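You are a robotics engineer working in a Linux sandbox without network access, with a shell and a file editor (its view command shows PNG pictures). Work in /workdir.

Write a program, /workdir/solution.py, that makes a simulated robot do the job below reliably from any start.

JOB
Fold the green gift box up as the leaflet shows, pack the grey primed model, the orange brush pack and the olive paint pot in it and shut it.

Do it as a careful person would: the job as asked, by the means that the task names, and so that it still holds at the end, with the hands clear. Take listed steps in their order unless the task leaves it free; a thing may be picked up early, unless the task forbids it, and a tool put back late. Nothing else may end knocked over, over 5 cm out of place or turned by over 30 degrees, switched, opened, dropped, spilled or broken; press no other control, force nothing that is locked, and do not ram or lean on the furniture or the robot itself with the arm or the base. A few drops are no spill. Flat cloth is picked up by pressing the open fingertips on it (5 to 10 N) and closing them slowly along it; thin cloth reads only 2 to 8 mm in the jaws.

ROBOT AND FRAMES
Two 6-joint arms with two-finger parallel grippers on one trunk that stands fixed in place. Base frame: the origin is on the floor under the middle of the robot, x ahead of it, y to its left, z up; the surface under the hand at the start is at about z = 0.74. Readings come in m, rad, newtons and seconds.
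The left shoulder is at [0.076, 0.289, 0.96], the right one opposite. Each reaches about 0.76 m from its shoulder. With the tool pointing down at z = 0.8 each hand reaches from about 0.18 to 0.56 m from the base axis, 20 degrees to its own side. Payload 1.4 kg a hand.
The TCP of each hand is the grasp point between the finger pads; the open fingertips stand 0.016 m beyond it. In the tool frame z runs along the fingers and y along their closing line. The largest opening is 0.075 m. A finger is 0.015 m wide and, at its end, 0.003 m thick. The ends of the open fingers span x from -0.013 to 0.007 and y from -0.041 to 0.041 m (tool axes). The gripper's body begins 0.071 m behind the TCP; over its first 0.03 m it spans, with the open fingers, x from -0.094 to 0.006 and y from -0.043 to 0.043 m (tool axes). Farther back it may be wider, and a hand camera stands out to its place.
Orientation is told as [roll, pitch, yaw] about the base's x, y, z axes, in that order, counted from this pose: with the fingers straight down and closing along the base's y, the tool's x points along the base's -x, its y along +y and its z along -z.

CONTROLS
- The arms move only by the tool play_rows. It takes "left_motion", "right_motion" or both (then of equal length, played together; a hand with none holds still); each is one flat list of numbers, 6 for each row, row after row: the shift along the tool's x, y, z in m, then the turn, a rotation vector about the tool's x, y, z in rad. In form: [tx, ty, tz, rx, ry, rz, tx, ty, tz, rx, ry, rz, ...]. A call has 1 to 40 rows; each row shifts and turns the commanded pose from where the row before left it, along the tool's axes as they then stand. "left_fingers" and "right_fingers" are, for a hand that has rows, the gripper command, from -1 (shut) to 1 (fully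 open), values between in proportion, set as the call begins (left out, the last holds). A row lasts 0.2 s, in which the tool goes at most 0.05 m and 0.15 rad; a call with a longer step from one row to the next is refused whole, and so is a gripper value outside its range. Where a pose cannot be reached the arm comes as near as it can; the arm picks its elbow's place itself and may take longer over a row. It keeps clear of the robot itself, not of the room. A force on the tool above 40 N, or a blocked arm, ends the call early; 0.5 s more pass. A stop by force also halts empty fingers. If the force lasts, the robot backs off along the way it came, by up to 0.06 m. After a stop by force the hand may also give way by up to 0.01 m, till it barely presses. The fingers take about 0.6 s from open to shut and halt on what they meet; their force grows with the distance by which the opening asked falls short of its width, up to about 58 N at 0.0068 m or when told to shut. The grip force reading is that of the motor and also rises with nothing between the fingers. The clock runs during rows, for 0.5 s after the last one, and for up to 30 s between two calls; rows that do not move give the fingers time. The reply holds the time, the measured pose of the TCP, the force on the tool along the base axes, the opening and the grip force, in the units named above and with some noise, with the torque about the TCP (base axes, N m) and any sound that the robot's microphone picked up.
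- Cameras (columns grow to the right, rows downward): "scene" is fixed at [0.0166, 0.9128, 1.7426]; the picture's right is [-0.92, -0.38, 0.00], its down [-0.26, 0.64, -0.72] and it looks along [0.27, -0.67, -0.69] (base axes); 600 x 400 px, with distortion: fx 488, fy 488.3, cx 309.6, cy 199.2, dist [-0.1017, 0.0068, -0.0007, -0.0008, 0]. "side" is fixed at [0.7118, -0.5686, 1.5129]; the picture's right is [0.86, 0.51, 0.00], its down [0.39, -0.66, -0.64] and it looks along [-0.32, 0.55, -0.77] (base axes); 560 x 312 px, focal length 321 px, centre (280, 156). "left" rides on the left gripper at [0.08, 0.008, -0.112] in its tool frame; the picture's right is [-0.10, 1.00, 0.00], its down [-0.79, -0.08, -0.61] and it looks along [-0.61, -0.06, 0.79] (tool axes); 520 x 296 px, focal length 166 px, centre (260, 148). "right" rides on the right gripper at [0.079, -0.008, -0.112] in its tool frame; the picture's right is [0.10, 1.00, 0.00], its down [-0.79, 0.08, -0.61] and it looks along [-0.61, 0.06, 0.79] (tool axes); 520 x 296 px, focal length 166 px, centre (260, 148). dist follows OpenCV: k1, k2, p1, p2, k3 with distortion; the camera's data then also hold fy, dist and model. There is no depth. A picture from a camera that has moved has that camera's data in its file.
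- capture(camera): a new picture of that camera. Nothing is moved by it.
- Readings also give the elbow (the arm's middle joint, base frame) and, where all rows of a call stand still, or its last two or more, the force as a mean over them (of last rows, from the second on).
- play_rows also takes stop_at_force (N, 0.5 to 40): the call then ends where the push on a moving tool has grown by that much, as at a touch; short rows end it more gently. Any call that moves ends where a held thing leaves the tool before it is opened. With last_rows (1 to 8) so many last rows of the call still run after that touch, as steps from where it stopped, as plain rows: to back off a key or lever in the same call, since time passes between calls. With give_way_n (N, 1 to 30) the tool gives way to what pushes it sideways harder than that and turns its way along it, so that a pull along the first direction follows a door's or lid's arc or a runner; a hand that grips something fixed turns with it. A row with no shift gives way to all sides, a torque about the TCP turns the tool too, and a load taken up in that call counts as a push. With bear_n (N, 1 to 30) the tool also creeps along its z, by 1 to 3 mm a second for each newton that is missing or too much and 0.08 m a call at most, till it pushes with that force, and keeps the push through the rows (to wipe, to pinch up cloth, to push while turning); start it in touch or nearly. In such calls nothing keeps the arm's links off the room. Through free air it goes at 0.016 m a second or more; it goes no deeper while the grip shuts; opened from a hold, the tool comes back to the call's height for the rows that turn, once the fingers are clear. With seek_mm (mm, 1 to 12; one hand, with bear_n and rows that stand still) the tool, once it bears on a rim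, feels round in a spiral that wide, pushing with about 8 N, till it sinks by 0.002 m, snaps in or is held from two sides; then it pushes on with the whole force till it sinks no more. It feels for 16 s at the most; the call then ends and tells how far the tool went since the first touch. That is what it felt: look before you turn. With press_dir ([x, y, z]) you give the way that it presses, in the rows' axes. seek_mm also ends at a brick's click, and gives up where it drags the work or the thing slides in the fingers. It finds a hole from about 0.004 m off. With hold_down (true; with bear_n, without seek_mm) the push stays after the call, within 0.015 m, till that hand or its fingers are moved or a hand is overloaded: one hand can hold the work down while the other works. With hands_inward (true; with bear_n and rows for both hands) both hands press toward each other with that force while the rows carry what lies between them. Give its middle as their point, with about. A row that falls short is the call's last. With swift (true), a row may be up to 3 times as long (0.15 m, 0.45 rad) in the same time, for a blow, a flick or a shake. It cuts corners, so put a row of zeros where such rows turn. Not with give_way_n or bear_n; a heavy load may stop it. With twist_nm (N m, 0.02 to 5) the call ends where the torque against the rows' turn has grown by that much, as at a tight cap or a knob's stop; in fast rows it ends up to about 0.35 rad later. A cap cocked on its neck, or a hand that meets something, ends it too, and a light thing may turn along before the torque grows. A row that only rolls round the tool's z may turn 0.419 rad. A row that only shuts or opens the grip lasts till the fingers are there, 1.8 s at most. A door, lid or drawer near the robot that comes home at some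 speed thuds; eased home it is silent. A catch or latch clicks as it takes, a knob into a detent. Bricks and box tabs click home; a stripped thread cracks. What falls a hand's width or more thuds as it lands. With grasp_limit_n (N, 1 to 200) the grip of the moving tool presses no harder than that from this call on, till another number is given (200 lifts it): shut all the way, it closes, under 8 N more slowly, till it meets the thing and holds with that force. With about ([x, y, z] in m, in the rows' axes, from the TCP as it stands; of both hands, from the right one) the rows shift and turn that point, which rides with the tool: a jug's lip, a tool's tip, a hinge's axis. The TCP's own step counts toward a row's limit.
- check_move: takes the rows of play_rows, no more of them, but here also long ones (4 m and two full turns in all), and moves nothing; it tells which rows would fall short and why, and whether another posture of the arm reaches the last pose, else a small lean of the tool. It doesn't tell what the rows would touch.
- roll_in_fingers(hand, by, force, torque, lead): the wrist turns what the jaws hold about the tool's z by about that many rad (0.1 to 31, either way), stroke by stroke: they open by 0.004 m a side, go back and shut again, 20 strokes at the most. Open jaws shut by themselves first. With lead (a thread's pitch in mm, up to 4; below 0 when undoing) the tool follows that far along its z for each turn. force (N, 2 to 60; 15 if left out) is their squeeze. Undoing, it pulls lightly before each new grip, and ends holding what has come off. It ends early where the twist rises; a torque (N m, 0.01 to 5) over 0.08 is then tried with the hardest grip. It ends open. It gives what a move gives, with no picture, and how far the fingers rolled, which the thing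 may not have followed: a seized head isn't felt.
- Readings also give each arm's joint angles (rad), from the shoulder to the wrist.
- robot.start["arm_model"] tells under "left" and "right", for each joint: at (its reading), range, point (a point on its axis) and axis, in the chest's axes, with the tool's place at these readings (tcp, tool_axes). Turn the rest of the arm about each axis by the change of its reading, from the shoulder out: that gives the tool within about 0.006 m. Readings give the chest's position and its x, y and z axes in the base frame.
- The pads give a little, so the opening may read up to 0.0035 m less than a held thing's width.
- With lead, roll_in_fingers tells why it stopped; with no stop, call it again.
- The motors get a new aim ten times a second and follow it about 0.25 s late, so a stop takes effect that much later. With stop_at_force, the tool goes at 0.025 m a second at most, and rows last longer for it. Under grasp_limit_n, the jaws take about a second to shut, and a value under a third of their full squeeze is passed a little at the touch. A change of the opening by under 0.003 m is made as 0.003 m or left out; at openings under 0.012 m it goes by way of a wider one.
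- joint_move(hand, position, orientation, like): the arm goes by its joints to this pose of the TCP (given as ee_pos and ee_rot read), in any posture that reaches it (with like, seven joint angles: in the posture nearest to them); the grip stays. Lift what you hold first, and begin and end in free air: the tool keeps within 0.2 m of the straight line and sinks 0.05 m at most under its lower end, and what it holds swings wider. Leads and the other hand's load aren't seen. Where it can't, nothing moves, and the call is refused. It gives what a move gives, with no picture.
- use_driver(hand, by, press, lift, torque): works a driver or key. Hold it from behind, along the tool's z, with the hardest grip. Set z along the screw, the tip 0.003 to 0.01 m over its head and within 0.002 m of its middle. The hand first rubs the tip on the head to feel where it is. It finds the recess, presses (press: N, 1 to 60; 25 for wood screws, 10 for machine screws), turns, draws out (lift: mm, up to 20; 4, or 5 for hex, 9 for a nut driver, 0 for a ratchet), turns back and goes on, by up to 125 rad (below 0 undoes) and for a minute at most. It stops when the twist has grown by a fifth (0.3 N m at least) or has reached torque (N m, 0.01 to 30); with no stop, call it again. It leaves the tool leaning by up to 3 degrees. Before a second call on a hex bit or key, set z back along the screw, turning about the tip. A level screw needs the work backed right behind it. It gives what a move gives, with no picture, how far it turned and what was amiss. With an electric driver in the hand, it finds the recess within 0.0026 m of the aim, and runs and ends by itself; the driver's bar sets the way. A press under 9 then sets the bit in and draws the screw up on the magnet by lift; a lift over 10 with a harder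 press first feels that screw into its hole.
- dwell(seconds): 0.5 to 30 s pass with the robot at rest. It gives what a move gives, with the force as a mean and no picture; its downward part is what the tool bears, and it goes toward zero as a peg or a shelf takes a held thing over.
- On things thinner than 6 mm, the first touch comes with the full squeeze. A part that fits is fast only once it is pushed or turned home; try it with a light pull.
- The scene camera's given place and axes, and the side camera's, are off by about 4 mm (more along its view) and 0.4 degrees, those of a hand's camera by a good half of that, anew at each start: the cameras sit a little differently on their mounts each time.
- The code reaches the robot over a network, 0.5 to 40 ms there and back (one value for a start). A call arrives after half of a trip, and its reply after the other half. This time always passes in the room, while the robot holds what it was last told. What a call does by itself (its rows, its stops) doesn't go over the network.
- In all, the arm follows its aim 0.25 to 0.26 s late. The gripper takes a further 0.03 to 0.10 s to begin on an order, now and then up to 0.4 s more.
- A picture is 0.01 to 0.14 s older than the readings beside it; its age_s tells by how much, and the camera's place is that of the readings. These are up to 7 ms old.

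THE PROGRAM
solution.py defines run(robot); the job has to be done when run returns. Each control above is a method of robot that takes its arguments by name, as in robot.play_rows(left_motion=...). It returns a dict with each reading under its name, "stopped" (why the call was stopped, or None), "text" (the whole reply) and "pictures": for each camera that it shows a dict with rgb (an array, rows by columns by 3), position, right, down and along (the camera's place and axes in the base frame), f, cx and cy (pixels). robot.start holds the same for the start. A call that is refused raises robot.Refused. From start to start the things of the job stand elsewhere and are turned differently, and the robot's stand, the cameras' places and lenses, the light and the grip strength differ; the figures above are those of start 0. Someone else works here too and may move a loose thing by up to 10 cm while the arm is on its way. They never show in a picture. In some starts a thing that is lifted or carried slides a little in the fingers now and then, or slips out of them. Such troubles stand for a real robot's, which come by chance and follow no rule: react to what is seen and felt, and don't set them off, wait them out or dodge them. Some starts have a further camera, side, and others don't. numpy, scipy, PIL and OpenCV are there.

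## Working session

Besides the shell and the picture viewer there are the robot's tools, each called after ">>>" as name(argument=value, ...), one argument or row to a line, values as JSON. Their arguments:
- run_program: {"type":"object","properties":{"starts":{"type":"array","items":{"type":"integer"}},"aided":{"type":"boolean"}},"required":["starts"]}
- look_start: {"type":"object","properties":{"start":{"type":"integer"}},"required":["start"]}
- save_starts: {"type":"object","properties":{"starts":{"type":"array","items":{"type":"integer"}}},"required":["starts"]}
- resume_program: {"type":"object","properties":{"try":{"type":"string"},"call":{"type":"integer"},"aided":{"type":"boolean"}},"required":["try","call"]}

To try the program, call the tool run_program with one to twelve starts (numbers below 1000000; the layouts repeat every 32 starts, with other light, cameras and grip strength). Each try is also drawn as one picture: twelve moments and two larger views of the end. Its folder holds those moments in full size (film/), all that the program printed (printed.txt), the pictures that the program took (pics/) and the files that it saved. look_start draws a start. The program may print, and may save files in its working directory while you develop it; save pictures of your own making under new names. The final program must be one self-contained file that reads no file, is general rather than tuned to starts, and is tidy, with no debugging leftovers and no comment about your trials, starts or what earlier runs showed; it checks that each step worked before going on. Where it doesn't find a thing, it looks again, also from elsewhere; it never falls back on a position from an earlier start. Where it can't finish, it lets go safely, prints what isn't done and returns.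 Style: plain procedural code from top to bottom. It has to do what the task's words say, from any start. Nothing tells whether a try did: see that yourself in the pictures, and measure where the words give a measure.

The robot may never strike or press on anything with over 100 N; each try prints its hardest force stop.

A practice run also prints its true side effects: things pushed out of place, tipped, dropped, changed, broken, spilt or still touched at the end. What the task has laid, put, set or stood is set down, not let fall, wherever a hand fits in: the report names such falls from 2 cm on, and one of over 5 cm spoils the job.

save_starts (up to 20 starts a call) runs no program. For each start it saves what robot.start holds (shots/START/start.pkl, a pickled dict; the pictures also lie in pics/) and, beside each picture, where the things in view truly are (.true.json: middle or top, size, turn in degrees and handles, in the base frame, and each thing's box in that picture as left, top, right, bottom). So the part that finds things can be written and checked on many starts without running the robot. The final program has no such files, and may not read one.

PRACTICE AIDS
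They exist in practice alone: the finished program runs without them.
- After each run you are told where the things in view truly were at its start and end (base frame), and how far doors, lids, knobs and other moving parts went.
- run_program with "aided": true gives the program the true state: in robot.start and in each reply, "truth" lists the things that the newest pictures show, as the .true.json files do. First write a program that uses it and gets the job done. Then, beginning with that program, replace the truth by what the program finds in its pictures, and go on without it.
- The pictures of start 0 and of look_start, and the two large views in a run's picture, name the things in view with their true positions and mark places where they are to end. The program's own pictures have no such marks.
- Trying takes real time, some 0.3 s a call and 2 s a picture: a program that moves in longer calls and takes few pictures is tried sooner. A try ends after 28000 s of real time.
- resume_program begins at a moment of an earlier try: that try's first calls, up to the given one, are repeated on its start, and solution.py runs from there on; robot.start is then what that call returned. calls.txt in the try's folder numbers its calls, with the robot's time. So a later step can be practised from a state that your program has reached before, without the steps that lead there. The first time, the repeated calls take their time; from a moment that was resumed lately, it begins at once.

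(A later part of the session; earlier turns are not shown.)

View /workdir/tmp/a.png

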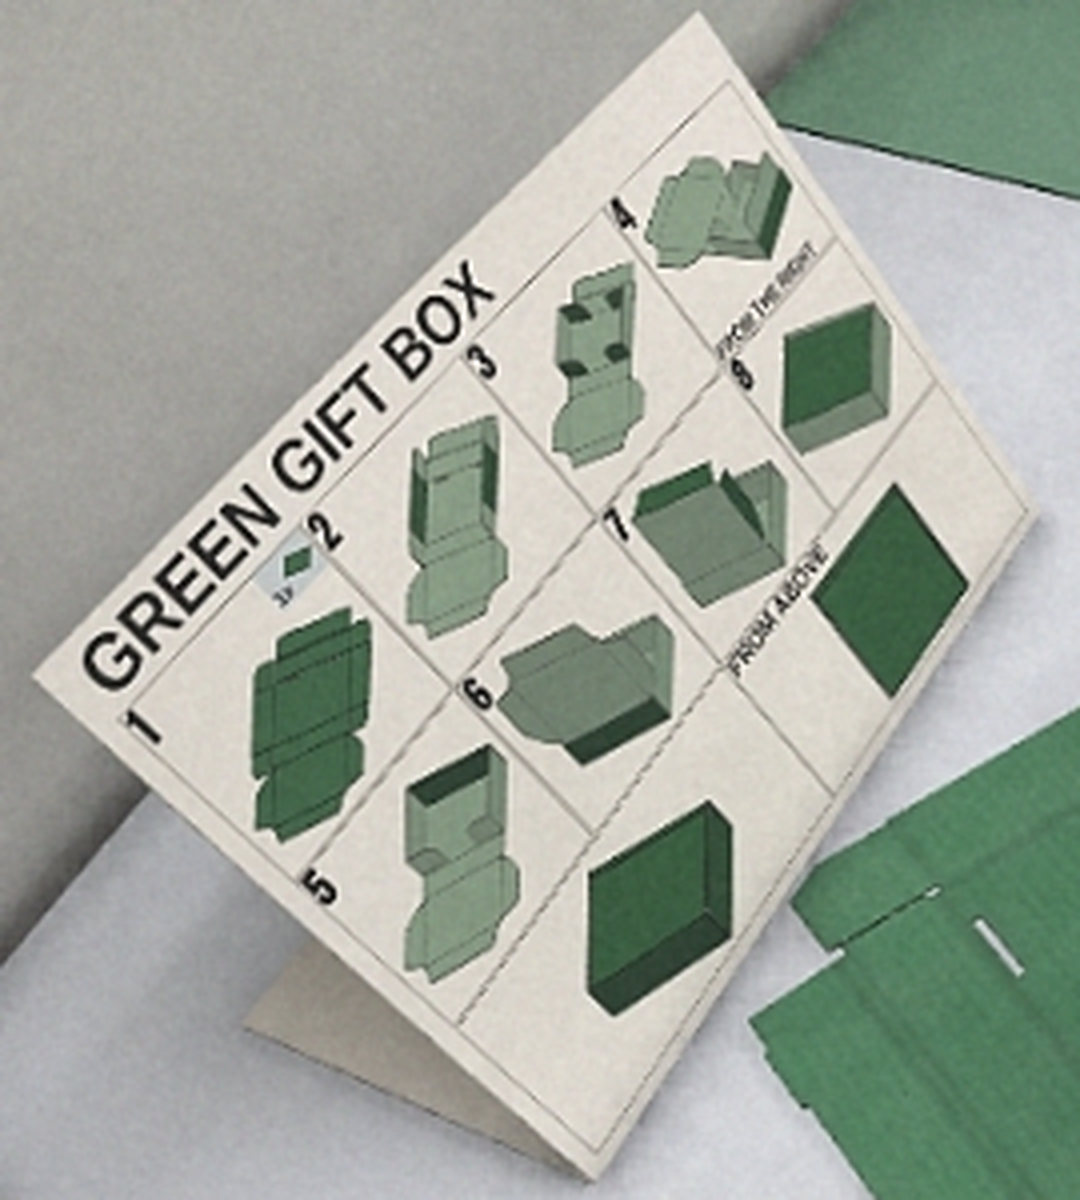

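```bash
cd /workdir; mkdir -p dev; cat > dev/base.py <<'E'
import time, pickle, os
import numpy as np
import cv2
from scipy.spatial.transform import Rotation as Rot
np.set_printoptions(precision=4, suppress=True, linewidth=200)
R0 = np.diag([-1.0, 1.0, -1.0])
def rpy(r,p,y): return Rot.from_euler('xyz',[r,p,y]).as_matrix()@R0
def read_pose(r,h): return np.array(r[h+'_ee_pos']), rpy(*r[h+'_ee_rot'])
class Bot: pass
def start(robot):
    B=Bot(); B.robot=robot; B.last=robot.start; B.cmd={h:read_pose(robot.start,h) for h in ('left','right')}; B.log=[]
    return B
def rows_to(p0,Ra,p1,Rb,n):
    rows=[]; rv=Rot.from_matrix(Ra.T@Rb).as_rotvec()/n; R=Ra; dR=Rot.from_rotvec(rv).as_matrix()
    for i in range(n):
        rows+=list(R.T@(p1-p0)/n)+list(rv); R=R@dR
    return [float(v) for v in rows]
def go(B,left=None,right=None,v=0.04,w=0.13,still=0,tag='',**kw):
    T={h:t for h,t in (('left',left),('right',right)) if t is not None}
    n=1
    for h,(p,R) in T.items():
        n=max(n,int(np.ceil(np.linalg.norm(np.array(p)-B.cmd[h][0])/v)),int(np.ceil(Rot.from_matrix(B.cmd[h][1].T@R).magnitude()/w)))
    for h,(p,R) in T.items():
        kw[h+'_motion']=rows_to(*B.cmd[h],np.array(p,float),R,n)+[0.0]*6*still
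        B.cmd[h]=(np.array(p,float),R)
    t=time.time(); r=B.robot.play_rows(**kw); B.last=r
    s=f'[{tag}] t={r["time"]} real={time.time()-t:.1f} stop={r["stopped"]} pics={list(r["pictures"])}'
    for h in T:
        p,R=read_pose(r,h)
        s+=f'\n   {h} p={p} dp={(p-B.cmd[h][0])*1000} dr={np.degrees(Rot.from_matrix(R@B.cmd[h][1].T).as_rotvec())} F={r[h+"_contact_force"]} w={r[h+"_gripper_width"]}'
    print(s); B.log.append((tag,r))
    return r
def cap(B,c,tag=''):
    r=B.robot.capture(camera=c); B.log.append((tag,r)); return r
def save(B): pickle.dump(B.log,open('log.pkl','wb'))
E
cat > dev/e1.py <<'E'
def run(robot):
    B=start(robot)
    print(os.getcwd(), os.listdir('.'), [a for a in dir(robot) if not a.startswith('_')])
    r=go(B,left=([0.36,0.14,0.95],rpy(0,0,0)),tag='a'); print(r['text']); print({k:v for k,v in r.items() if k not in('pictures','text')})
    for i in range(3): go(B,left=B.cmd['left'],tag='hold')
    r=robot.dwell(seconds=2); print(r['text'])
    # leaflet view
    go(B,left=([0.60,0.10,0.93],rpy(0,-0.4,0)),tag='leaf'); t=time.time(); r=cap(B,'left','leaf'); print(time.time()-t, r['text'])
    go(B,left=([0.62,0.10,0.90],rpy(0,0.0,0)),tag='leaf2'); cap(B,'left','leaf2')
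    go(B,left=([0.50,0.14,0.92],rpy(0,0.3,0)),tag='box'); cap(B,'left','box')
    go(B,left=([0.42,0.14,0.85],rpy(0,0.0,0)),tag='box2'); cap(B,'left','box2')
    for z in (0.80,0.78,0.77,0.765,0.76,0.755,0.75,0.745,0.74,0.73):
        go(B,left=([0.42,0.14,z],rpy(0,0,0)),still=2,tag=f'z{z}')
    cap(B,'left','touch'); cap(B,'side','touch')
    go(B,left=([0.42,0.14,0.85],rpy(0,0.0,0)),tag='up')
    r=robot.check_move(left_motion=[-0.4,0,0,0,0,0]); print(r['text'] if isinstance(r,dict) else r)
    save(B)
E
cat dev/base.py dev/e1.py > solution.py
```

```text
(no output)
```

>>> run_program(
  starts=[0],
  aided=true,
)

```text
start 0: the program ran to its end; ended at 24 s after 27 calls; force stops 0; side effects: none; picture: runs/003_start0/film.png
truly, at the start (base frame, m): green gift box middle [0.437, 0.139, 0.741], turned -6.0 degrees; grey primed model middle [0.368, -0.155, 0.757], turned 150.0 degrees; green gift box inside top [0.437, 0.14, 0.743], turned -6.0 degrees; orange brush pack middle [0.527, -0.315, 0.75], turned -24.0 degrees; olive paint pot middle [0.549, -0.1, 0.756], turned -145.0 degrees; green gift box left front ear middle [0.312, 0.048, 0.741], turned to -0.0 degrees (shut 90.0, open 0.0); green gift box left side middle [0.322, 0.15, 0.741], turned to 0.0 degrees (shut 90.0, open 0.0); green gift box front wall middle [0.427, 0.038, 0.741], turned to -0.0 degrees (shut 90.0, open 0.0); green gift box wall top middle [0.424, 0.01, 0.741], turned to -0.0 degrees (shut 90.0, open 0.0); green gift box inner wall middle [0.422, -0.017, 0.741], turned to 0.0 degrees (shut 90.0, open 0.0); green gift box left back ear middle [0.332, 0.25, 0.741], turned to 0.0 degrees (shut 90.0, open 0.0); green gift box back wall middle [0.447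, 0.239, 0.741], turned to -0.0 degrees (shut 90.0, open 0.0); green gift box right front ear middle [0.542, 0.025, 0.741], turned to -0.0 degrees (shut 90.0, open 0.0); green gift box right side middle [0.553, 0.127, 0.741], turned to 0.0 degrees (shut 90.0, open 0.0); green gift box left lid wing middle [0.352, 0.349, 0.741], turned to 0.0 degrees (shut 90.0, open 0.0); green gift box right back ear middle [0.563, 0.227, 0.741], turned to 0.0 degrees (shut 90.0, open 0.0)
truly, at the end (base frame, m): green gift box middle [0.437, 0.139, 0.742], turned -6.0 degrees; grey primed model middle [0.368, -0.155, 0.757], turned 150.0 degrees; green gift box inside top [0.437, 0.14, 0.743], turned -6.0 degrees; orange brush pack middle [0.527, -0.315, 0.75], turned -24.0 degrees; olive paint pot middle [0.549, -0.1, 0.756], turned -145.0 degrees; green gift box left side middle [0.322, 0.151, 0.742], turned to 0.0 degrees (shut 90.0, open 0.0); green gift box left back ear middle [0.332, 0.251, 0.742], turned to 0.0 degrees (shut 90.0, open 0.0); green gift box left front ear middle [0.311, 0.049, 0.742], turned to -0.0 degrees (shut 90.0, open 0.0); green gift box back wall middle [0.448, 0.239, 0.741], turned to -0.0 degrees (shut 90.0, open 0.0); green gift box front wall middle [0.427, 0.038, 0.742], turned to 0.0 degrees (shut 90.0, open 0.0); green gift box wall top middle [0.424, 0.01, 0.742], turned to -0.0 degrees (shut 90.0, open 0.0); green gift box inner wall middle [0.421, -0.017, 0.742], turned to -0.0 degrees (shut 90.0, open 0.0); green gift box right side middle [0.553, 0.127, 0.742], turned to 0.0 degrees (shut 90.0, open 0.0); green gift box left lid wing middle [0.353, 0.349, 0.742], turned to 0.0 degrees (shut 90.0, open 0.0); green gift box lid middle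 [0.458, 0.335, 0.741], turned to 0.0 degrees (shut 90.0, open 0.0); green gift box right back ear middle [0.563, 0.227, 0.742], turned to 0.0 degrees (shut 90.0, open 0.0)
truly, parts that move: green gift box left front ear turns from 90 (shut) to 0 (open) degrees: -0 at the start, -0 to -0 on the way, -0 at the end; green gift box left side turns from 90 (shut) to 0 (open) degrees: 0 at the start, 0 to 0 on the way, 0 at the end; green gift box front wall turns from 90 (shut) to 0 (open) degrees: -0 at the start, -0 to -0 on the way, 0 at the end; green gift box wall top turns from 90 (shut) to 0 (open) degrees: -0 at the start, -0 to -0 on the way, -0 at the end; green gift box inner wall turns from 90 (shut) to 0 (open) degrees: 0 at the start, 0 to 0 on the way, -0 at the end; green gift box left back ear turns from 90 (shut) to 0 (open) degrees: 0 at the start, 0 to 0 on the way, 0 at the end; green gift box back wall turns from 90 (shut) to 0 (open) degrees: -0 at the start, -0 to -0 on the way, -0 at the end; green gift box right front ear turns from 90 (shut) to 0 (open) degrees: -0 at the start, -0 to -0 on the way, -0 at the end
t p=[0.5398 0.1102 0.9349] dp=[-60.2  10.2   4.9] dr=[0.     5.4431 0.    ] F=[-0.8, 0.7, -0.6] w=0.075
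0.2580454349517822 taken
[leaf2] t=8.3 real=0.4 stop=None pics=[]
   left p=[0.5383 0.1102 0.9348] dp=[-81.7  10.2  34.8] dr=[ -0.2105 -17.017    0.0797] F=[-1.4, 0.2, 0.6] w=0.075
[box] t=9.7 real=0.7 stop=None pics=[]
   left p=[0.4191 0.1519 0.9157] dp=[-80.9  11.9  -4.3] dr=[  0.0254 -16.9022   0.1706] F=[6.7, -2.8, 0.6] w=0.075
[box2] t=10.8 real=0.6 stop=None pics=[]
   left p=[0.3613 0.1507 0.8284] dp=[-58.7  10.7 -21.6] dr=[ -0.1137 -17.0168  -0.017 ] F=[3.1, -2.3, 0.5] w=0.075
[z0.8] t=12.2 real=0.7 stop=None pics=[]
   left p=[0.3739 0.1496 0.7828] dp=[-46.1   9.6 -17.2] dr=[ -0.0967 -17.0742   0.0967] F=[-0.6, 0.2, 0.8] w=0.075
[z0.78] t=13.3 real=0.6 stop=None pics=[]
   left p=[0.3796 0.1519 0.7633] dp=[-40.4  11.9 -16.7] dr=[  0.2445 -17.0166   0.1478] F=[0.3, -0.3, 0.2] w=0.075
[z0.77] t=14.5 real=1.0 stop=None pics=[]
   left p=[0.3811 0.151  0.7606] dp=[-38.9  11.   -9.4] dr=[  0.1706 -16.9022   0.0254] F=[-2.9, 1.0, 6.3] w=0.075
[z0.765] t=15.6 real=1.2 stop=None pics=[]
   left p=[0.3813 0.1514 0.7601] dp=[-38.7  11.4  -4.9] dr=[  0.3818 -16.5015  -0.056 ] F=[-5.5, -0.8, 10.5] w=0.075
[z0.76] t=16.7 real=1.2 stop=None pics=[]
   left p=[0.3815 0.1515 0.7596] dp=[-38.5  11.5  -0.4] dr=[  0.5529 -16.2151  -0.0328] F=[-5.1, -0.5, 14.8] w=0.075
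[z0.755] t=17.9 real=1.3 stop=None pics=[]
   left p=[0.3818 0.1512 0.7592] dp=[-38.2  11.2   4.2] dr=[  0.8727 -15.4145  -0.1614] F=[-5.3, 0.1, 17.8] w=0.075
[z0.75] t=19.0 real=1.2 stop=None pics=[]
   left p=[0.382  0.1511 0.7589] dp=[-38.   11.1   8.9] dr=[  0.9302 -15.2427  -0.1552] F=[-7.6, 0.3, 20.9] w=0.075
[z0.745] t=20.1 real=1.3 stop=None pics=[]
   left p=[0.3821 0.1512 0.7583] dp=[-37.9  11.2  13.3] dr=[  1.0456 -14.7845  -0.1444] F=[-8.5, 1.0, 25.7] w=0.075
[z0.74] t=21.3 real=1.2 stop=None pics=[]
   left p=[0.3823 0.1512 0.758 ] dp=[-37.7  11.2  18. ] dr=[  1.0321 -14.4991  -0.2612] F=[-9.0, 0.9, 27.9] w=0.075
[z0.73] t=22.4 real=1.2 stop=None pics=[]
   left p=[0.3814 0.1519 0.7547] dp=[-38.6  11.9  24.7] dr=[  1.3085 -13.4126  -0.3524] F=[-9.7, 1.7, 33.8] w=0.075
[up] t=23.6 real=1.0 stop=None pics=[]
   left p=[0.3635 0.1497 0.8269] dp=[-56.5   9.7 -23.1] dr=[ -0.2275 -16.9022  -0.0338] F=[0.2, -0.1, -0.9] w=0.075
left hand would fall short: row 1 (row 1: the arm can't take that pose from this posture; short by 0.18 m and 0.0 rad; no clear posture reaches the last pose from here)
```

```bash
cd /workdir; ls -R runs/003_start0 | head -60; head -90 runs/003_start0/printed.txt | cut -c1-900; head -5 runs/003_start0/calls.txt | cut -c1-300
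```

```text
runs/003_start0:
calls.txt
film
film.png
log.pkl
pics
printed.txt
solution.py

runs/003_start0/film:
00_0s.png
01_0s.png
02_6s.png
03_6s.png
04_11s.png
05_11s.png
06_17s.png
07_17s.png
08_22s.png
09_22s.png
10_24s.png
11_24s.png

runs/003_start0/pics:
000_left.json
000_left.png
000_right.json
000_right.png
000_scene.json
000_scene.png
000_side.json
000_side.png
008_left.json
008_left.png
010_left.json
010_left.png
012_left.json
012_left.png
015_left.json
015_left.png
028_left.json
028_left.png
029_side.json
029_side.png
/workdir/runs/003_start0 ['.link', 'solution.py', 'printed.txt', 'pics'] ['Refused', 'start']
[a] t=1.0 real=0.5 stop=None pics=[]
   left p=[0.3607 0.1404 0.9512] dp=[0.7 0.4 1.2] dr=[ 0.1146 -0.2865  0.0003] F=[-3.8, 1.6, -2.2] w=0.075
time: 1.0
left_ee_pos: [0.3607, 0.1404, 0.9512]
left_ee_rot: [0.002, -0.005, 0.0]
left_contact_force: [-3.8, 1.6, -2.2]
left_wrist_torque: [0.02, -0.06, 0.03]
left_gripper_width: 0.075
left_grasp_force: 0.1
left_joint angles: [0.436, 0.417, 0.0, 1.433, 1.288, 1.574, 0.436]
left_elbow: [0.1749, 0.246, 1.2011]
right_ee_pos: [0.3239, -0.2266, 0.9522]
right_ee_rot: [0.002, -0.002, -0.002]
right_contact_force: [-1.8, 0.0, 0.9]
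right_wrist_torque: [0.02, 0.0, 0.03]
right_gripper_width: 0.075
right_grasp_force: 0.1
right_joint angles: [0.234, 0.173, 0.0, 1.747, 1.22, 1.569, 0.234]
right_elbow: [0.1239, -0.2849, 1.2201]
left joints allow a turn about the tool's z of: [2.618, -1.571]
chest position: [-0.0001, 0.0, 0.9599]
chest axes: [[1.0, 0.0, 0.0], [0.0, 1.0, 0.0], [0.0, 0.0, 1.0]]
{'stopped': None, 'time': 1.0, 'left_ee_pos': [0.3607, 0.1404, 0.9512], 'left_ee_rot': [0.002, -0.005, 0.0], 'left_contact_force': [-3.8, 1.6, -2.2], 'left_wrist_torque': [0.02, -0.06, 0.03], 'left_gripper_width': 0.075, 'left_grasp_force': 0.1, 'left_joint angles': [0.436, 0.417, 0.0, 1.433, 1.288, 1.574, 0.436], 'left_elbow': [0.1749, 0.246, 1.2011], 'right_ee_pos': [0.3239, -0.2266, 0.9522], 'right_ee_rot': [0.002, -0.002, -0.002], 'right_contact_force': [-1.8, 0.0, 0.9], 'right_wrist_torque': [0.02, 0.0, 0.03], 'right_gripper_width': 0.075, 'right_grasp_force': 0.1, 'right_joint angles': [0.234, 0.173, 0.0, 1.747, 1.22, 1.569, 0.234], 'right_elbow': [0.1239, -0.2849, 1.2201], "left joints allow a turn about the tool's z of": [2.618, -1.571], 'chest position': [-0.0001, 0.0, 0.9599], 'chest axes': [[1.0, 0.0, 0.0], [0.0, 1.0, 0.0], [0.0, 0.0, 1.0]], 'truth': [{'name': 'green gift box'
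[hold] t=1.7 real=0.4 stop=None pics=[]
   left p=[0.3607 0.1401 0.9512] dp=[0.7 0.1 1.2] dr=[ 0.1146 -0.4011  0.0004] F=[-0.8, 0.6, -0.1] w=0.075
[hold] t=2.4 real=0.4 stop=None pics=[]
   left p=[0.3607 0.1401 0.9513] dp=[0.7 0.1 1.3] dr=[ 0.1146 -0.4011  0.0004] F=[-1.9, 1.1, 0.1] w=0.075
[hold] t=3.2 real=0.4 stop=None pics=[]
   left p=[0.3607 0.1401 0.9513] dp=[0.7 0.1 1.3] dr=[ 0.1146 -0.4011  0.0004] F=[-2.2, 0.5, 0.0] w=0.075
time: 5.7
left_ee_pos: [0.3607, 0.1401, 0.9513]
left_ee_rot: [0.002, -0.007, 0.0]
left_contact_force: [-1.9, 1.0, -0.6]
left_mean force: [-1.33, 0.47, -0.49]
left_wrist_torque: [0.02, -0.04, -0.02]
left_gripper_width: 0.075
left_grasp_force: 0.1
left_joint angles: [0.436, 0.417, 0.0, 1.433, 1.288, 1.576, 0.436]
left_elbow: [0.1749, 0.246, 1.2011]
right_ee_pos: [0.3239, -0.2267, 0.9522]
right_ee_rot: [0.002, -0.002, -0.002]
right_contact_force: [-0.3, -0.3, 0.0]
right_mean force: [-0.07, 0.09, -0.04]
right_wrist_torque: [-0.01, -0.01, 0.03]
right_gripper_width: 0.075
right_grasp_force: 0.1
right_joint angles: [0.232, 0.173, 0.0, 1.747, 1.22, 1.569, 0.234]
right_elbow: [0.1239, -0.2849, 1.2201]
chest position: [-0.0001, 0.0, 0.9599]
chest axes: [[1.0, 0.0, 0.0], [0.0, 1.0, 0.0], [0.0, 0.0, 1.0]]
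[leaf] t=7.4 real=1.1 stop=None pics=[]
   left p=[0.5398 0.1102 0.9349] dp=[-60.2  10.2   4.9] dr=[0.     5.4431 0.    ] F=[-0.8, 0.7, -0.6] w=0.075
0.2580454349517822 taken
[leaf2] t=8.3 real=0.4 stop=None pics=[]
   left p=[0.5383 0.1102 0.9348] dp=[-81.7  10.2  34.8] dr=[ -0.2105 -17.017    0.0797] F=[-1.4, 0.2, 0.6] w=0.075
[box] t=9.7 real=0.7 stop=None pics=[]
   left p=[0.4191 0.1519 0.9157] dp=[-80.9  11.9  -4.3] dr=[  0.0254 -16.9022   0.1706] F=[6.7, -2.8, 0.6] w=0.075
[box2] t=10.8 real=0.6 stop=None pics=[]
   left p=[0.3613 0.1507 0.8284] dp=[-58.7  10.7 -21.6] dr=[ -0.1137 -17.0168  -0.017 ] F=[3.1, -2.3, 0.5] w=0.075
[z0.8] t=12.2 real=0.7 stop=None pics=[]
   left p=[0.3739 0.1496 0.7828] dp=[-46.1   9.6 -17.2] dr=[ -0.0967 -17.0742   0.0967] F=[-0.6, 0.2, 0.8] w=0.075
[z0.78] t=13.3 real=0.6 stop=None pics=[]
   left p=[0.3796 0.1519 0.7633] dp=[-40.4  11.9 -16.7] dr=[  0.2445 -17.0166   0.1478] F=[0.3, -0.3, 0.2] w=0.075
[z0.77] t=14.5 real=1.0 stop=None pics=[]
   left p=[0.3811 0.151  0.7606] dp=[-38.9  11.   -9.4] dr=[  0.1706 -16.9022   0.0254] F=[-2.9, 1.0, 6.3] w=0.075
[z0.765] t=15.6 real=1.2 stop=None pics=[]
   left p=[0.3813 0.1514 0.7601] dp=[-38.7  11.4  -4.9] dr=[  0.3818 -16.5015  -0.056 ] F=[-5.5, -0.8, 10.5] w=0.075
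[z0.76] t=16.7 real=1.2 stop=None pics=[]
   left p=[0.3815 0.1515 0.7596] dp=[-38.5  11.5  -0.4] dr=[  0.5529 -16.2151  -0.0328] F=[-5.1, -0.5, 14.8] w=0.075
[z0.755] t=17.9 real=1.3 stop=None pics=[]
   left p=[0.3818 0.1512 0.7592] dp=[-38.2  11.2   4.2] dr=[  0.8727 -15.4145  -0.1614] F=[-5.3, 0.1, 17.8] w=0.075
[z0.75] t=19.0 real=1.2 stop=None pics=[]
   left p=[0.382  0.1511 0.7589] dp=[-38.   11.1   8.9] dr=[  0.9302 -15.2427  -0.1552] F=[-7.6, 0.3, 20.9] w=0.075
[z0.745] t=20.1 real=1.3 stop=None pics=[]
   left p=[0.3821 0.1512 0.7583] dp=[-37.9  11.2  13.3] dr=[  1.0456 -14.7845  -0.1444] F=[-8.5, 1.0, 25.7] w=0.075
[z0.74] t=21.3 real=1.2 stop=None pics=[]
   left p=[0.3823 0.1512 0.758 ] dp=[-37.7  11.2  18. ] dr=[  1.0321 -14.4991  -0.2612] F=[-9.0, 0.9, 27.9] w=0.075
[z0.73] t=22.4 real=1.2 stop=None pics=[]
   left p=[0.3814 0.1519 0.7547] dp=[-38.6  11.9  24.7] dr=[  1.3085 -13.4126  -0.3524] F=[-9.7, 1.7, 33.8] w=0.075
[up] t=23.6 real=1.0 stop=None pics=[]
   left p=[0.3635 0.1497 0.8269] dp=[-56.5   9.7 -23.1] dr=[ -0.2275 -16.9022  -0.0338] F=[0.2, -0.1, -0.9] w=0.075
left hand would fall short: row 1 (row 1: the arm can't take that pose from this posture; short by 0.18 m and 0.0 rad; no clear posture reaches the last pose from here)
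1 1.0 s play_rows
2 1.7 s play_rows
3 2.4 s play_rows
4 3.2 s play_rows
5 5.7 s dwell
```

```bash
cd /workdir; cat > dev/mont.py <<'E'
import sys,glob
from PIL import Image, ImageDraw
# usage: mont.py out cols scale files...
out,cols,sc=sys.argv[1],int(sys.argv[2]),float(sys.argv[3]); fs=sys.argv[4:]
ims=[]
for f in fs:
    crop=None
    if '@' in f: f,c=f.split('@'); crop=tuple(int(v) for v in c.split(','))
    im=Image.open(f).convert('RGB')
    if crop: im=im.crop(crop)
    im=im.resize((int(im.width*sc),int(im.height*sc)),Image.LANCZOS); ImageDraw.Draw(im).text((3,3),f.split('/')[-1],fill=(255,255,0)); ims.append(im)
w=max(i.width for i in ims); h=max(i.height for i in ims)
W=Image.new('RGB',(w*cols,h*((len(ims)+cols-1)//cols)))
for k,i in enumerate(ims): W.paste(i,((k%cols)*w,(k//cols)*h))
W.save(out)
E
python3 dev/mont.py tmp/a.png 2 1.5 runs/003_start0/pics/{008_left,015_left,028_left,029_side}.png; python3 -c "
from PIL import Image
print(Image.open('runs/003_start0/film/08_22s.png').size, Image.open('runs/003_start0/film/09_22s.png').size, Image.open('runs/003_start0/film.png').size)"
```

```text
(640, 400) (640, 400) (1280, 1000)
```

View /workdir/tmp/a.png

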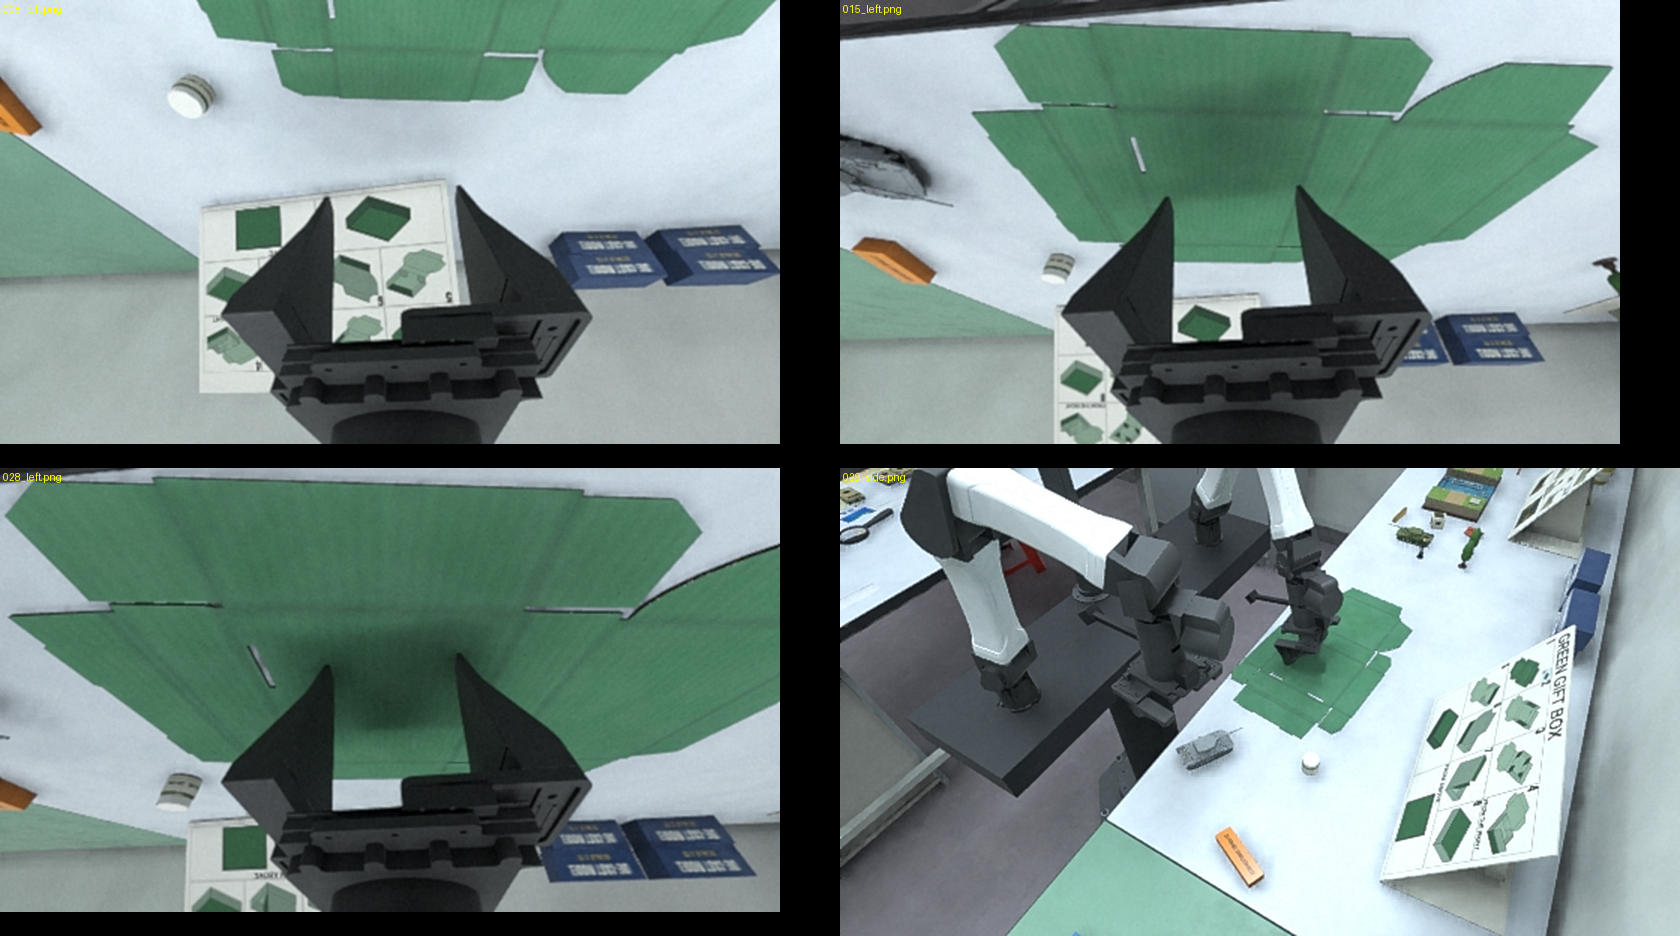

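View /workdir/runs/003_start0/film.png

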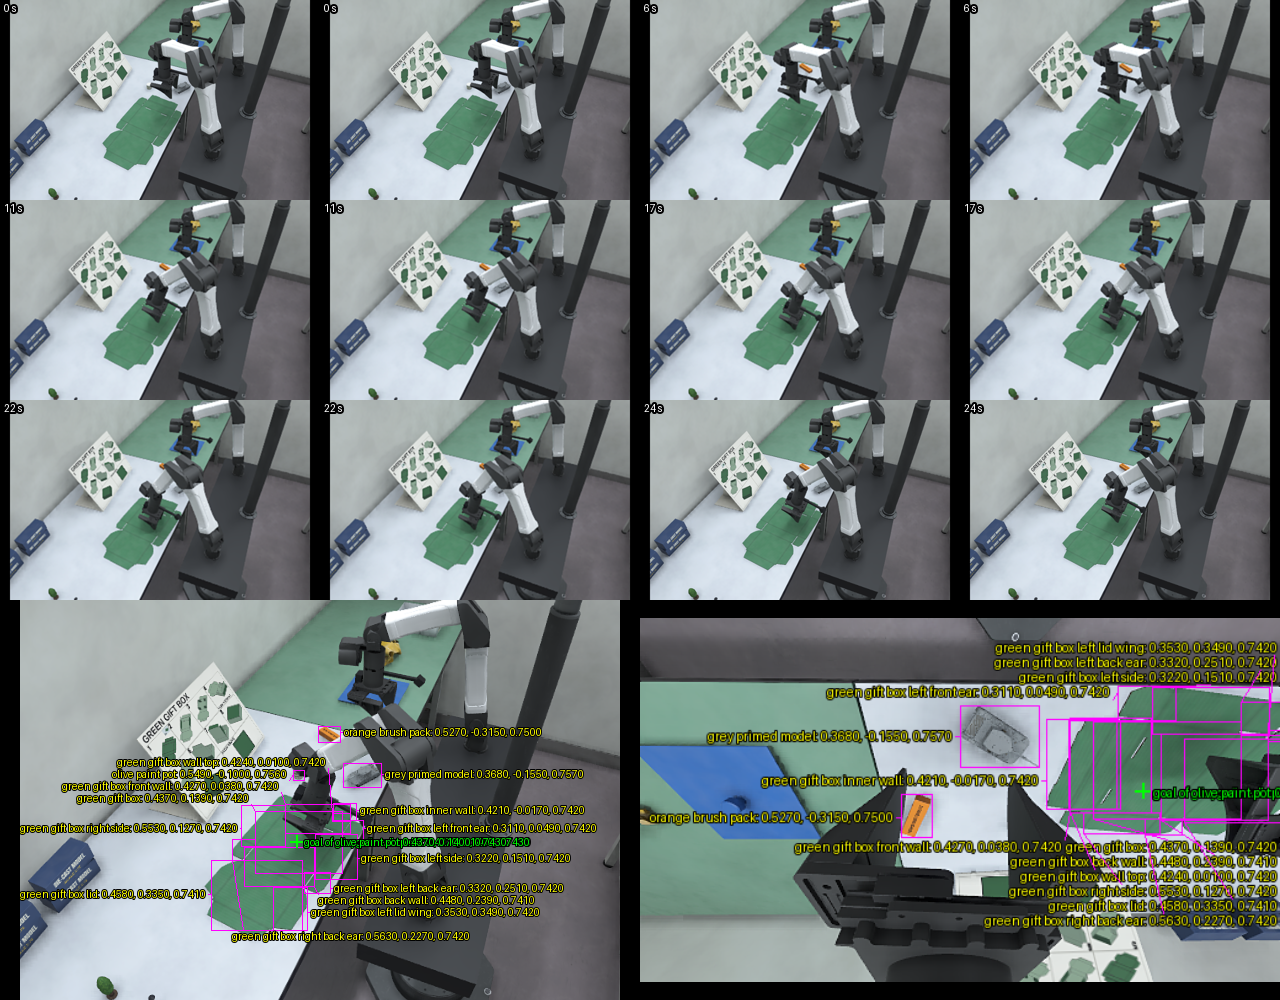

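```bash
cd /workdir; cat > dev/kin.py <<'E'
import numpy as np
from scipy.spatial.transform import Rotation as Rot
E
cat > tmp/k.py <<'E'
import pickle,numpy as np
from scipy.spatial.transform import Rotation as Rot
np.set_printoptions(precision=4,suppress=True,linewidth=200)
for s in (0,5):
  st=pickle.load(open(f'shots/{s}/start.pkl','rb'))
  for h in ('left','right'):
    m=st['arm_model'][h]; idx=[0,1,3,4,5,6]
    P=np.array(m['point'])[idx]; A=np.array(m['axis'])[idx]; q=np.array(m['at'])[idx]
    tcp=np.array(m['tcp']); Rt=np.array(m['tool_axes']).T
    tgt=np.array([0,0,np.pi/2,0,np.pi/2,0])
    for i in range(6):
        R=Rot.from_rotvec(A[i]/np.linalg.norm(A[i])*(tgt[i]-q[i])).as_matrix(); c=P[i].copy()
        P[i+1:]=(P[i+1:]-c)@R.T+c; A[i+1:]=A[i+1:]@R.T; tcp=R@(tcp-c)+c; Rt=R@Rt
    print(h); print(np.c_[P,A]); print(tcp); print(Rt)
E
python3 tmp/k.py | head -24
cat > tmp/ortho.py <<'E'
import pickle,numpy as np,cv2,json
def proj(c,P):
    d=P-np.array(c['position']); x=d@np.array(c['right']); y=d@np.array(c['down']); z=d@np.array(c['along'])
    x=x/z;y=y/z
    if 'dist' in c:
        k1,k2,p1,p2,k3=c['dist']; r=x*x+y*y; g=1+k1*r+k2*r*r+k3*r**3
        x,y=x*g+2*p1*x*y+p2*(r+2*x*x), y*g+p1*(r+2*y*y)+2*p2*x*y
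    return np.stack([c['f']*x+c['cx'],c.get('fy',c['f'])*y+c['cy']],-1)
acc=[]
X,Y=np.meshgrid(np.arange(-.16,.16,.0004),np.arange(-.2,.33,.0004),indexing='ij')
for s in range(32):
    st=pickle.load(open(f'shots/{s}/start.pkl','rb'))
    for cam in ('scene','side'):
        j=json.load(open(f'shots/{s}/pics/000_{cam}.true.json'))
        b=[t for t in j['things'] if t['name']=='green gift box']
        if not b: continue
        b=b[0]; a=np.radians(b['yaw'])
        P=np.stack([b['centre'][0]+X*np.cos(a)-Y*np.sin(a),b['centre'][1]+X*np.sin(a)+Y*np.cos(a),0*X+0.7425],-1)
        uv=proj(st['pictures'][cam],P).astype(np.float32)-0.5
        im=cv2.remap(st['pictures'][cam]['rgb'],uv[...,0],uv[...,1],cv2.INTER_CUBIC).astype(np.float32)
        acc.append(im)
def g(im): return np.clip(((im[...,1]-0.5*(im[...,0]+im[...,2]))/(im.sum(-1)+20))/0.12,0,1).astype(np.float32)
ref=np.median(np.array([g(a)[::2,::2] for a in acc]),0)
for it in range(2):
    out=[];Ws=[]
    for a in acc:
        W=np.eye(2,3,dtype=np.float32)
        try: cc,W=cv2.findTransformECC(ref,g(a)[::2,::2].copy(),W,cv2.MOTION_AFFINE,(3,50,1e-5),None,5)
        except: continue
        if cc>0.95:
            W[:,2]*=2; Ws.append(W); out.append(cv2.warpAffine(a,W,a.shape[1::-1],flags=cv2.INTER_CUBIC|cv2.WARP_INVERSE_MAP).clip(0,255).astype(np.uint8))
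    m=np.median(np.array(out),0).astype(np.float32); ref=g(m)[::2,::2].copy(); print(len(out),np.mean(Ws,0))
m=np.clip((m-30)*1.5,0,255).astype(np.uint8)
cv2.imwrite('tmp/ortho_raw.png',m[...,::-1])
for k,y in enumerate(np.arange(-.2,.33,.02)):
    c=int(round((y+.2)/.0004)); cv2.line(m,(c,0),(c,8),(255,0,0)); cv2.putText(m,str(int(round(y*1000))),(c-12,20),0,0.35,(255,0,0))
for x in np.arange(-.16,.16,.02):
    c=int(round((x+.16)/.0004)); cv2.line(m,(0,c),(8,c),(255,0,0)); cv2.putText(m,str(int(round(x*1000))),(10,c+4),0,0.35,(255,0,0))
cv2.imwrite('tmp/a.png',m[...,::-1])
E
python3 tmp/ortho.py
```

```text
left
[[ 0.06    0.3    -0.0409  0.      0.     -1.    ]
 [ 0.08    0.3     0.     -0.      1.0001  0.    ]
 [ 0.08    0.3     0.264  -0.      1.0001 -0.    ]
 [ 0.325   0.2999  0.3241 -0.      1.0001 -0.    ]
 [ 0.399   0.3     0.3636 -0.0001 -0.      1.0001]
 [ 0.4343  0.3     0.3241 -1.     -0.0001 -0.    ]]
[0.5653 0.3    0.2801]
[[ 0.     -0.0001  1.    ]
 [-0.      1.      0.0001]
 [-1.     -0.      0.    ]]
right
[[ 0.06   -0.3    -0.0409  0.      0.      1.    ]
 [ 0.08   -0.3     0.      0.0001  1.      0.    ]
 [ 0.08   -0.3     0.264   0.0001  1.      0.    ]
 [ 0.325  -0.3     0.324   0.0001  1.      0.    ]
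 [ 0.399  -0.3     0.3635 -0.      0.     -1.    ]
 [ 0.4343 -0.3     0.324   1.     -0.0001  0.0001]]
[ 0.5653 -0.3     0.28  ]
[[ 0.0001  0.0001  1.    ]
 [ 0.0001  1.     -0.0001]
 [-1.      0.0001  0.0001]]
left
[[ 0.06    0.3    -0.0409  0.      0.     -1.    ]
49 [[ 1.0000733   0.00236269 -1.5258874 ]
 [ 0.00247556  1.0020802  -1.2853804 ]]
49 [[ 0.9997775   0.00205466 -1.3056494 ]
 [ 0.00225404  1.002594   -1.4125916 ]]
```

View /workdir/tmp/a.png

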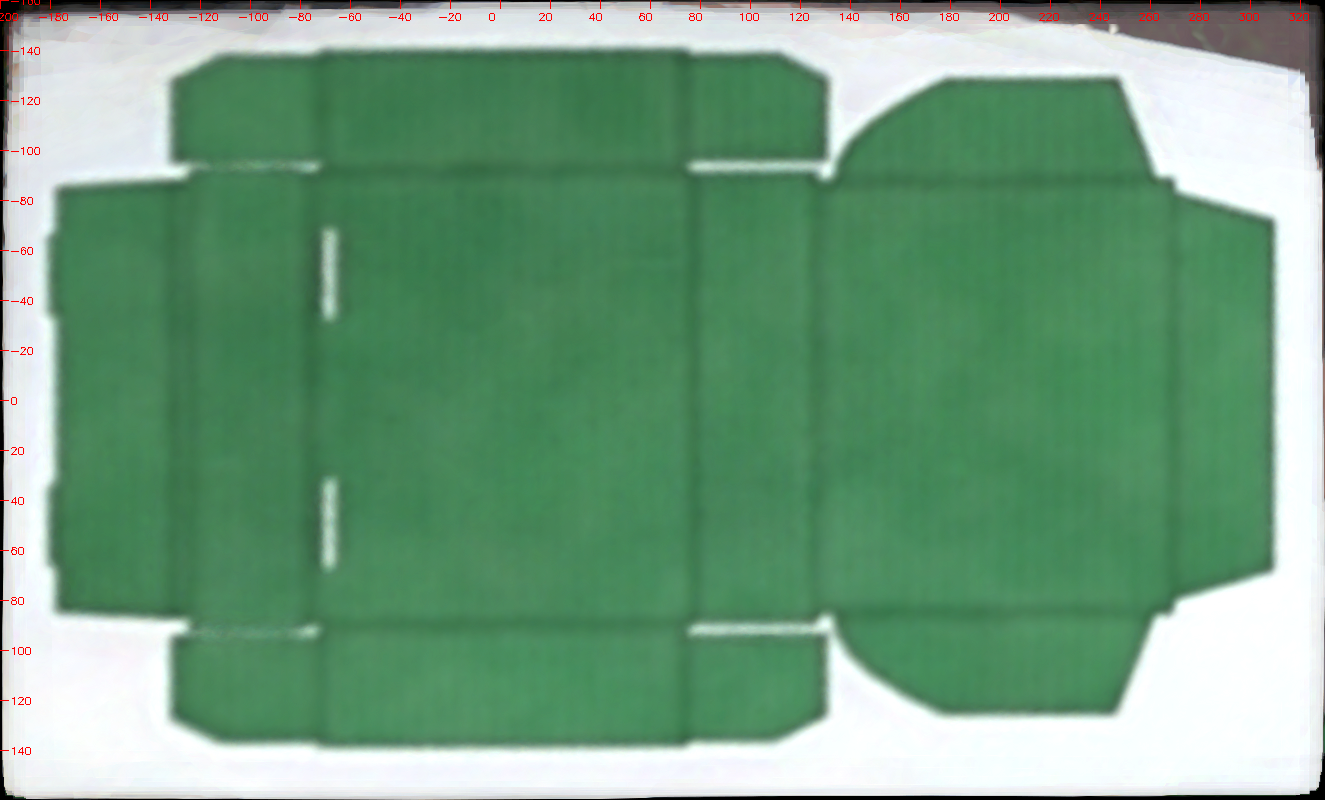

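```bash
cd /workdir; cat > dev/base.py <<'E'
import time, pickle, os
import numpy as np
import cv2
from scipy.spatial.transform import Rotation as Rot
np.set_printoptions(precision=4, suppress=True, linewidth=200)
R0 = np.diag([-1.0, 1.0, -1.0])
SIDE={'left':1.0,'right':-1.0}
def rx(a): c,s=np.cos(a),np.sin(a); return np.array([[1,0,0],[0,c,-s],[0,s,c]])
def ry(a): c,s=np.cos(a),np.sin(a); return np.array([[c,0,s],[0,1,0],[-s,0,c]])
def rz(a): c,s=np.cos(a),np.sin(a); return np.array([[c,-s,0],[s,c,0],[0,0,1]])
RT=np.array([[0,0,1.],[0,1,0],[-1,0,0]])
LO=np.array([-2.5,-1.536,0.035-np.pi/2,-1.536,-1.536,-2.059]); HI=np.array([2.5,2.059,3.054-np.pi/2,1.536,1.536,2.059])
def canon(h,q):
    s=SIDE[h]; return np.array([-s*q[0],q[1],q[3]-np.pi/2,q[4],s*(q[5]-np.pi/2),-s*q[6]])
def chain(h,t):
    p1=np.array([0.06,0.3*SIDE[h],0.96]); R1=rz(t[0]); p2=p1+R1@[0.02,0,0]; R2=R1@ry(t[1]); p3=p2+R2@[0,0,0.264]
    R3=R2@ry(t[2]); p4=p3+R3@[0.245,0,0.06]; R4=R3@ry(t[3]); p5=p4+R4@[0.074,0,0]; R6=R4@rz(t[4])@rx(t[5])
    p=p5+R6@[0.1663,0,-0.044]
    return p,R6@RT,np.array([p1,p2,p3,p4,p5,p5]),np.array([[0,0,1],R1[:,1],R1[:,1],R1[:,1],R4[:,2],R6[:,0]])
def fk(h,t): return chain(h,t)[:2]
def ik(h,p,R):
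    R6=R@RT.T; w=np.asarray(p)-R6@[0.1663,0,-0.044]-[0.06,0.3*SIDE[h],0.96]
    t1=np.arctan2(w[1],w[0]); M=rz(-t1)@R6
    t5=np.arcsin(np.clip(M[1,0],-1,1)); a=np.arctan2(-M[2,0],M[0,0]); N=(ry(a)@rz(t5)).T@M; t6=np.arctan2(N[2,1],N[1,1])
    x=np.hypot(w[0],w[1])-0.02-0.074*np.cos(a); z=w[2]+0.074*np.sin(a); d=np.hypot(x,z); L=np.hypot(0.245,0.06)
    c=(d*d-0.264**2-L*L)/(2*0.264*L); e=np.arccos(np.clip(c,-1,1))
    t2=np.arctan2(x,z)-np.arctan2(L*np.sin(e),0.264+L*np.cos(e)); t3=e-np.arctan2(0.245,0.06)
    t=np.array([t1,t2,t3,a-t2-t3,t5,t6])
    return t,min(np.min(t-LO),np.min(HI-t),(0.264+L-d)*10)
def rpy(r,p,y): return rz(y)@ry(p)@rx(r)@R0
def read_pose(r,h): return np.array(r[h+'_ee_pos']), rpy(*r[h+'_ee_rot'])
class Bot: pass
def start(robot):
    B=Bot(); B.robot=robot; B.last=robot.start; B.cmd={h:read_pose(robot.start,h) for h in ('left','right')}; B.log=[]; B.verbose=True
    return B
def rows_to(p0,Ra,p1,Rb,n):
    rows=[]; rv=Rot.from_matrix(Ra.T@Rb).as_rotvec()/n; R=Ra; dR=Rot.from_rotvec(rv).as_matrix()
    for i in range(n):
        rows+=list(R.T@(p1-p0)/n)+list(rv); R=R@dR
    return [float(v) for v in rows]
def go(B,left=None,right=None,v=0.04,w=0.13,still=0,tag='',**kw):
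    T={h:t for h,t in (('left',left),('right',right)) if t is not None}
    n=1
    for h,(p,R) in T.items():
        if ik(h,p,R)[1]<0.02: print('UNREACHABLE',tag,h,p,ik(h,p,R)); return None
        n=max(n,int(np.ceil(np.linalg.norm(np.array(p)-B.cmd[h][0])/v)),int(np.ceil(Rot.from_matrix(B.cmd[h][1].T@R).magnitude()/w)))
    for h,(p,R) in T.items():
        kw[h+'_motion']=rows_to(*B.cmd[h],np.array(p,float),R,n)+[0.0]*6*still
        B.cmd[h]=(np.array(p,float),R)
    t=time.time(); r=B.robot.play_rows(**kw); B.last=r
    s=f'[{tag}] t={r["time"]} stop={r["stopped"]}'
    for h in T:
        p,R=read_pose(r,h)
        s+=f' {h} dp={((p-B.cmd[h][0])*1000).round(1)} dr={np.degrees(Rot.from_matrix(R@B.cmd[h][1].T).as_rotvec()).round(1)} F={r[h+"_contact_force"]} w={r[h+"_gripper_width"]}'
    if B.verbose: print(s)
    B.log.append((tag,r,dict(B.cmd)))
    return r
def cap(B,c,tag=''):
    r=B.robot.capture(camera=c); B.log.append((tag,r,dict(B.cmd))); return r
def save(B): pickle.dump(B.log,open('log.pkl','wb'))
E
cat > dev/e2.py <<'E'
def run(robot):
    B=start(robot)
    rng=np.random.default_rng(1)
    c=np.array([t for t in robot.start['truth'] if t['name']=='green gift box'][0]['centre'])
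    home={h:B.cmd[h] for h in SIDE}
    for h,o in (('left','right'),('right','left')):
        go(B,**{o:([0.25,0.42*SIDE[o],0.98],rpy(0,0,0))})
        n=0
        while n<24:
            R=rpy(rng.uniform(-.6,.6),rng.uniform(-.7,.3),rng.uniform(-1.5,1.5)); p=c+[rng.uniform(-.12,.1),rng.uniform(-.14,.14),rng.uniform(.06,.14)]
            ok=all(ik(h,B.cmd[h][0]+(p-B.cmd[h][0])*s,B.cmd[h][1]@Rot.from_rotvec(s*Rot.from_matrix(B.cmd[h][1].T@R).as_rotvec()).as_matrix())[1]>0.08 for s in np.linspace(0.1,1,10))
            if not ok: continue
            go(B,**{h:(p,R)},still=1,tag='cal'); r=cap(B,h,'cal'); n+=1
        go(B,**{h:([0.3,0.25*SIDE[h],0.95],rpy(0,0,0))})
    for f in (1,0.5,0,-0.5,-1):
        go(B,left=B.cmd['left'],right=B.cmd['right'],left_fingers=f,right_fingers=f,still=4); cap(B,'left','fing'); cap(B,'right','fing')
    go(B,right=([0.33,-0.12,0.90],rpy(0.9,0,0)@rz(-np.pi/2)@np.eye(3)),right_fingers=1)
    for f in (1,-1):
        for y in (-1.5,-0.75,0,0.75,1.3):
            go(B,left=([0.36,0.05,0.87],rpy(0,0,y)),left_fingers=f,still=2); cap(B,'right','grip')
    print({k:v for k,v in r.items() if k not in('pictures','truth')})
    save(B)
E
python3 - <<'E'
import sys; sys.path.insert(0,'/workdir/dev')
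from base import *
st=pickle.load(open('/workdir/shots/0/start.pkl','rb'))
for h in SIDE:
    t=canon(h,st[h+'_joint angles']); print(t,fk(h,t)[0],st[h+'_ee_pos'],ik(h,*read_pose(st,h)))
for s in (1,-1):
    R=rpy(0.9,0,0)@rz(s*np.pi/2); print(ik('right',[0.33,-0.12,0.90],R), R@[0.08,0,-0.112], R@[-0.61,0.06,0.79])
E
```

```text
[-0.606   0.387  -0.1028  1.285   0.0022 -0.604 ] [0.322  0.0885 0.953 ] [0.322, 0.0885, 0.9527] (array([-0.6055,  0.3871, -0.1017,  1.2838,  0.0011, -0.6035]), np.float64(0.2521645901663587))
[0.234  0.173  0.1762 1.22   0.0018 0.234 ] [ 0.3239 -0.2263  0.9523] [0.3239, -0.2267, 0.9522] (array([0.2327, 0.1719, 0.1775, 1.2189, 0.0015, 0.2347]), np.float64(0.3171041169476323))
(array([0.0827, 0.2331, 0.7702, 0.4637, 0.8957, 1.7034]), np.float64(0.3556290903778676)) [-0.     -0.038   0.1323] [ 0.06    0.2396 -0.9689]
(array([ 0.2781,  0.0476,  0.6701,  0.52  ,  0.853 , -1.1402]), np.float64(0.6830390989974199)) [-0.     -0.1375  0.007 ] [-0.06    0.998  -0.0132]
```

```bash
cd /workdir; python3 - <<'E'
s=open('dev/e2.py').read()
s=s.replace("go(B,right=([0.33,-0.12,0.90],rpy(0.9,0,0)@rz(-np.pi/2)@np.eye(3)),right_fingers=1)","go(B,right=([0.36,-0.05,0.93],rpy(0.9,0,0)@rz(-np.pi/2)),right_fingers=1)")
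s=s.replace("[0.36,0.05,0.87]","[0.36,0.07,0.83]").replace("(-1.5,-0.75,0,0.75,1.3)","(-2.2,-1.5,-0.75,0,0.75,1.2)")
s=s.replace("    for f in (1,-1):","    go(B,left=([0.36,0.12,0.86],rpy(0,0,-1)))\n    for f in (1,-1):")
open('dev/e2.py','w').write(s)
E
cat dev/base.py dev/e2.py > solution.py
```

```text
(no output)
```

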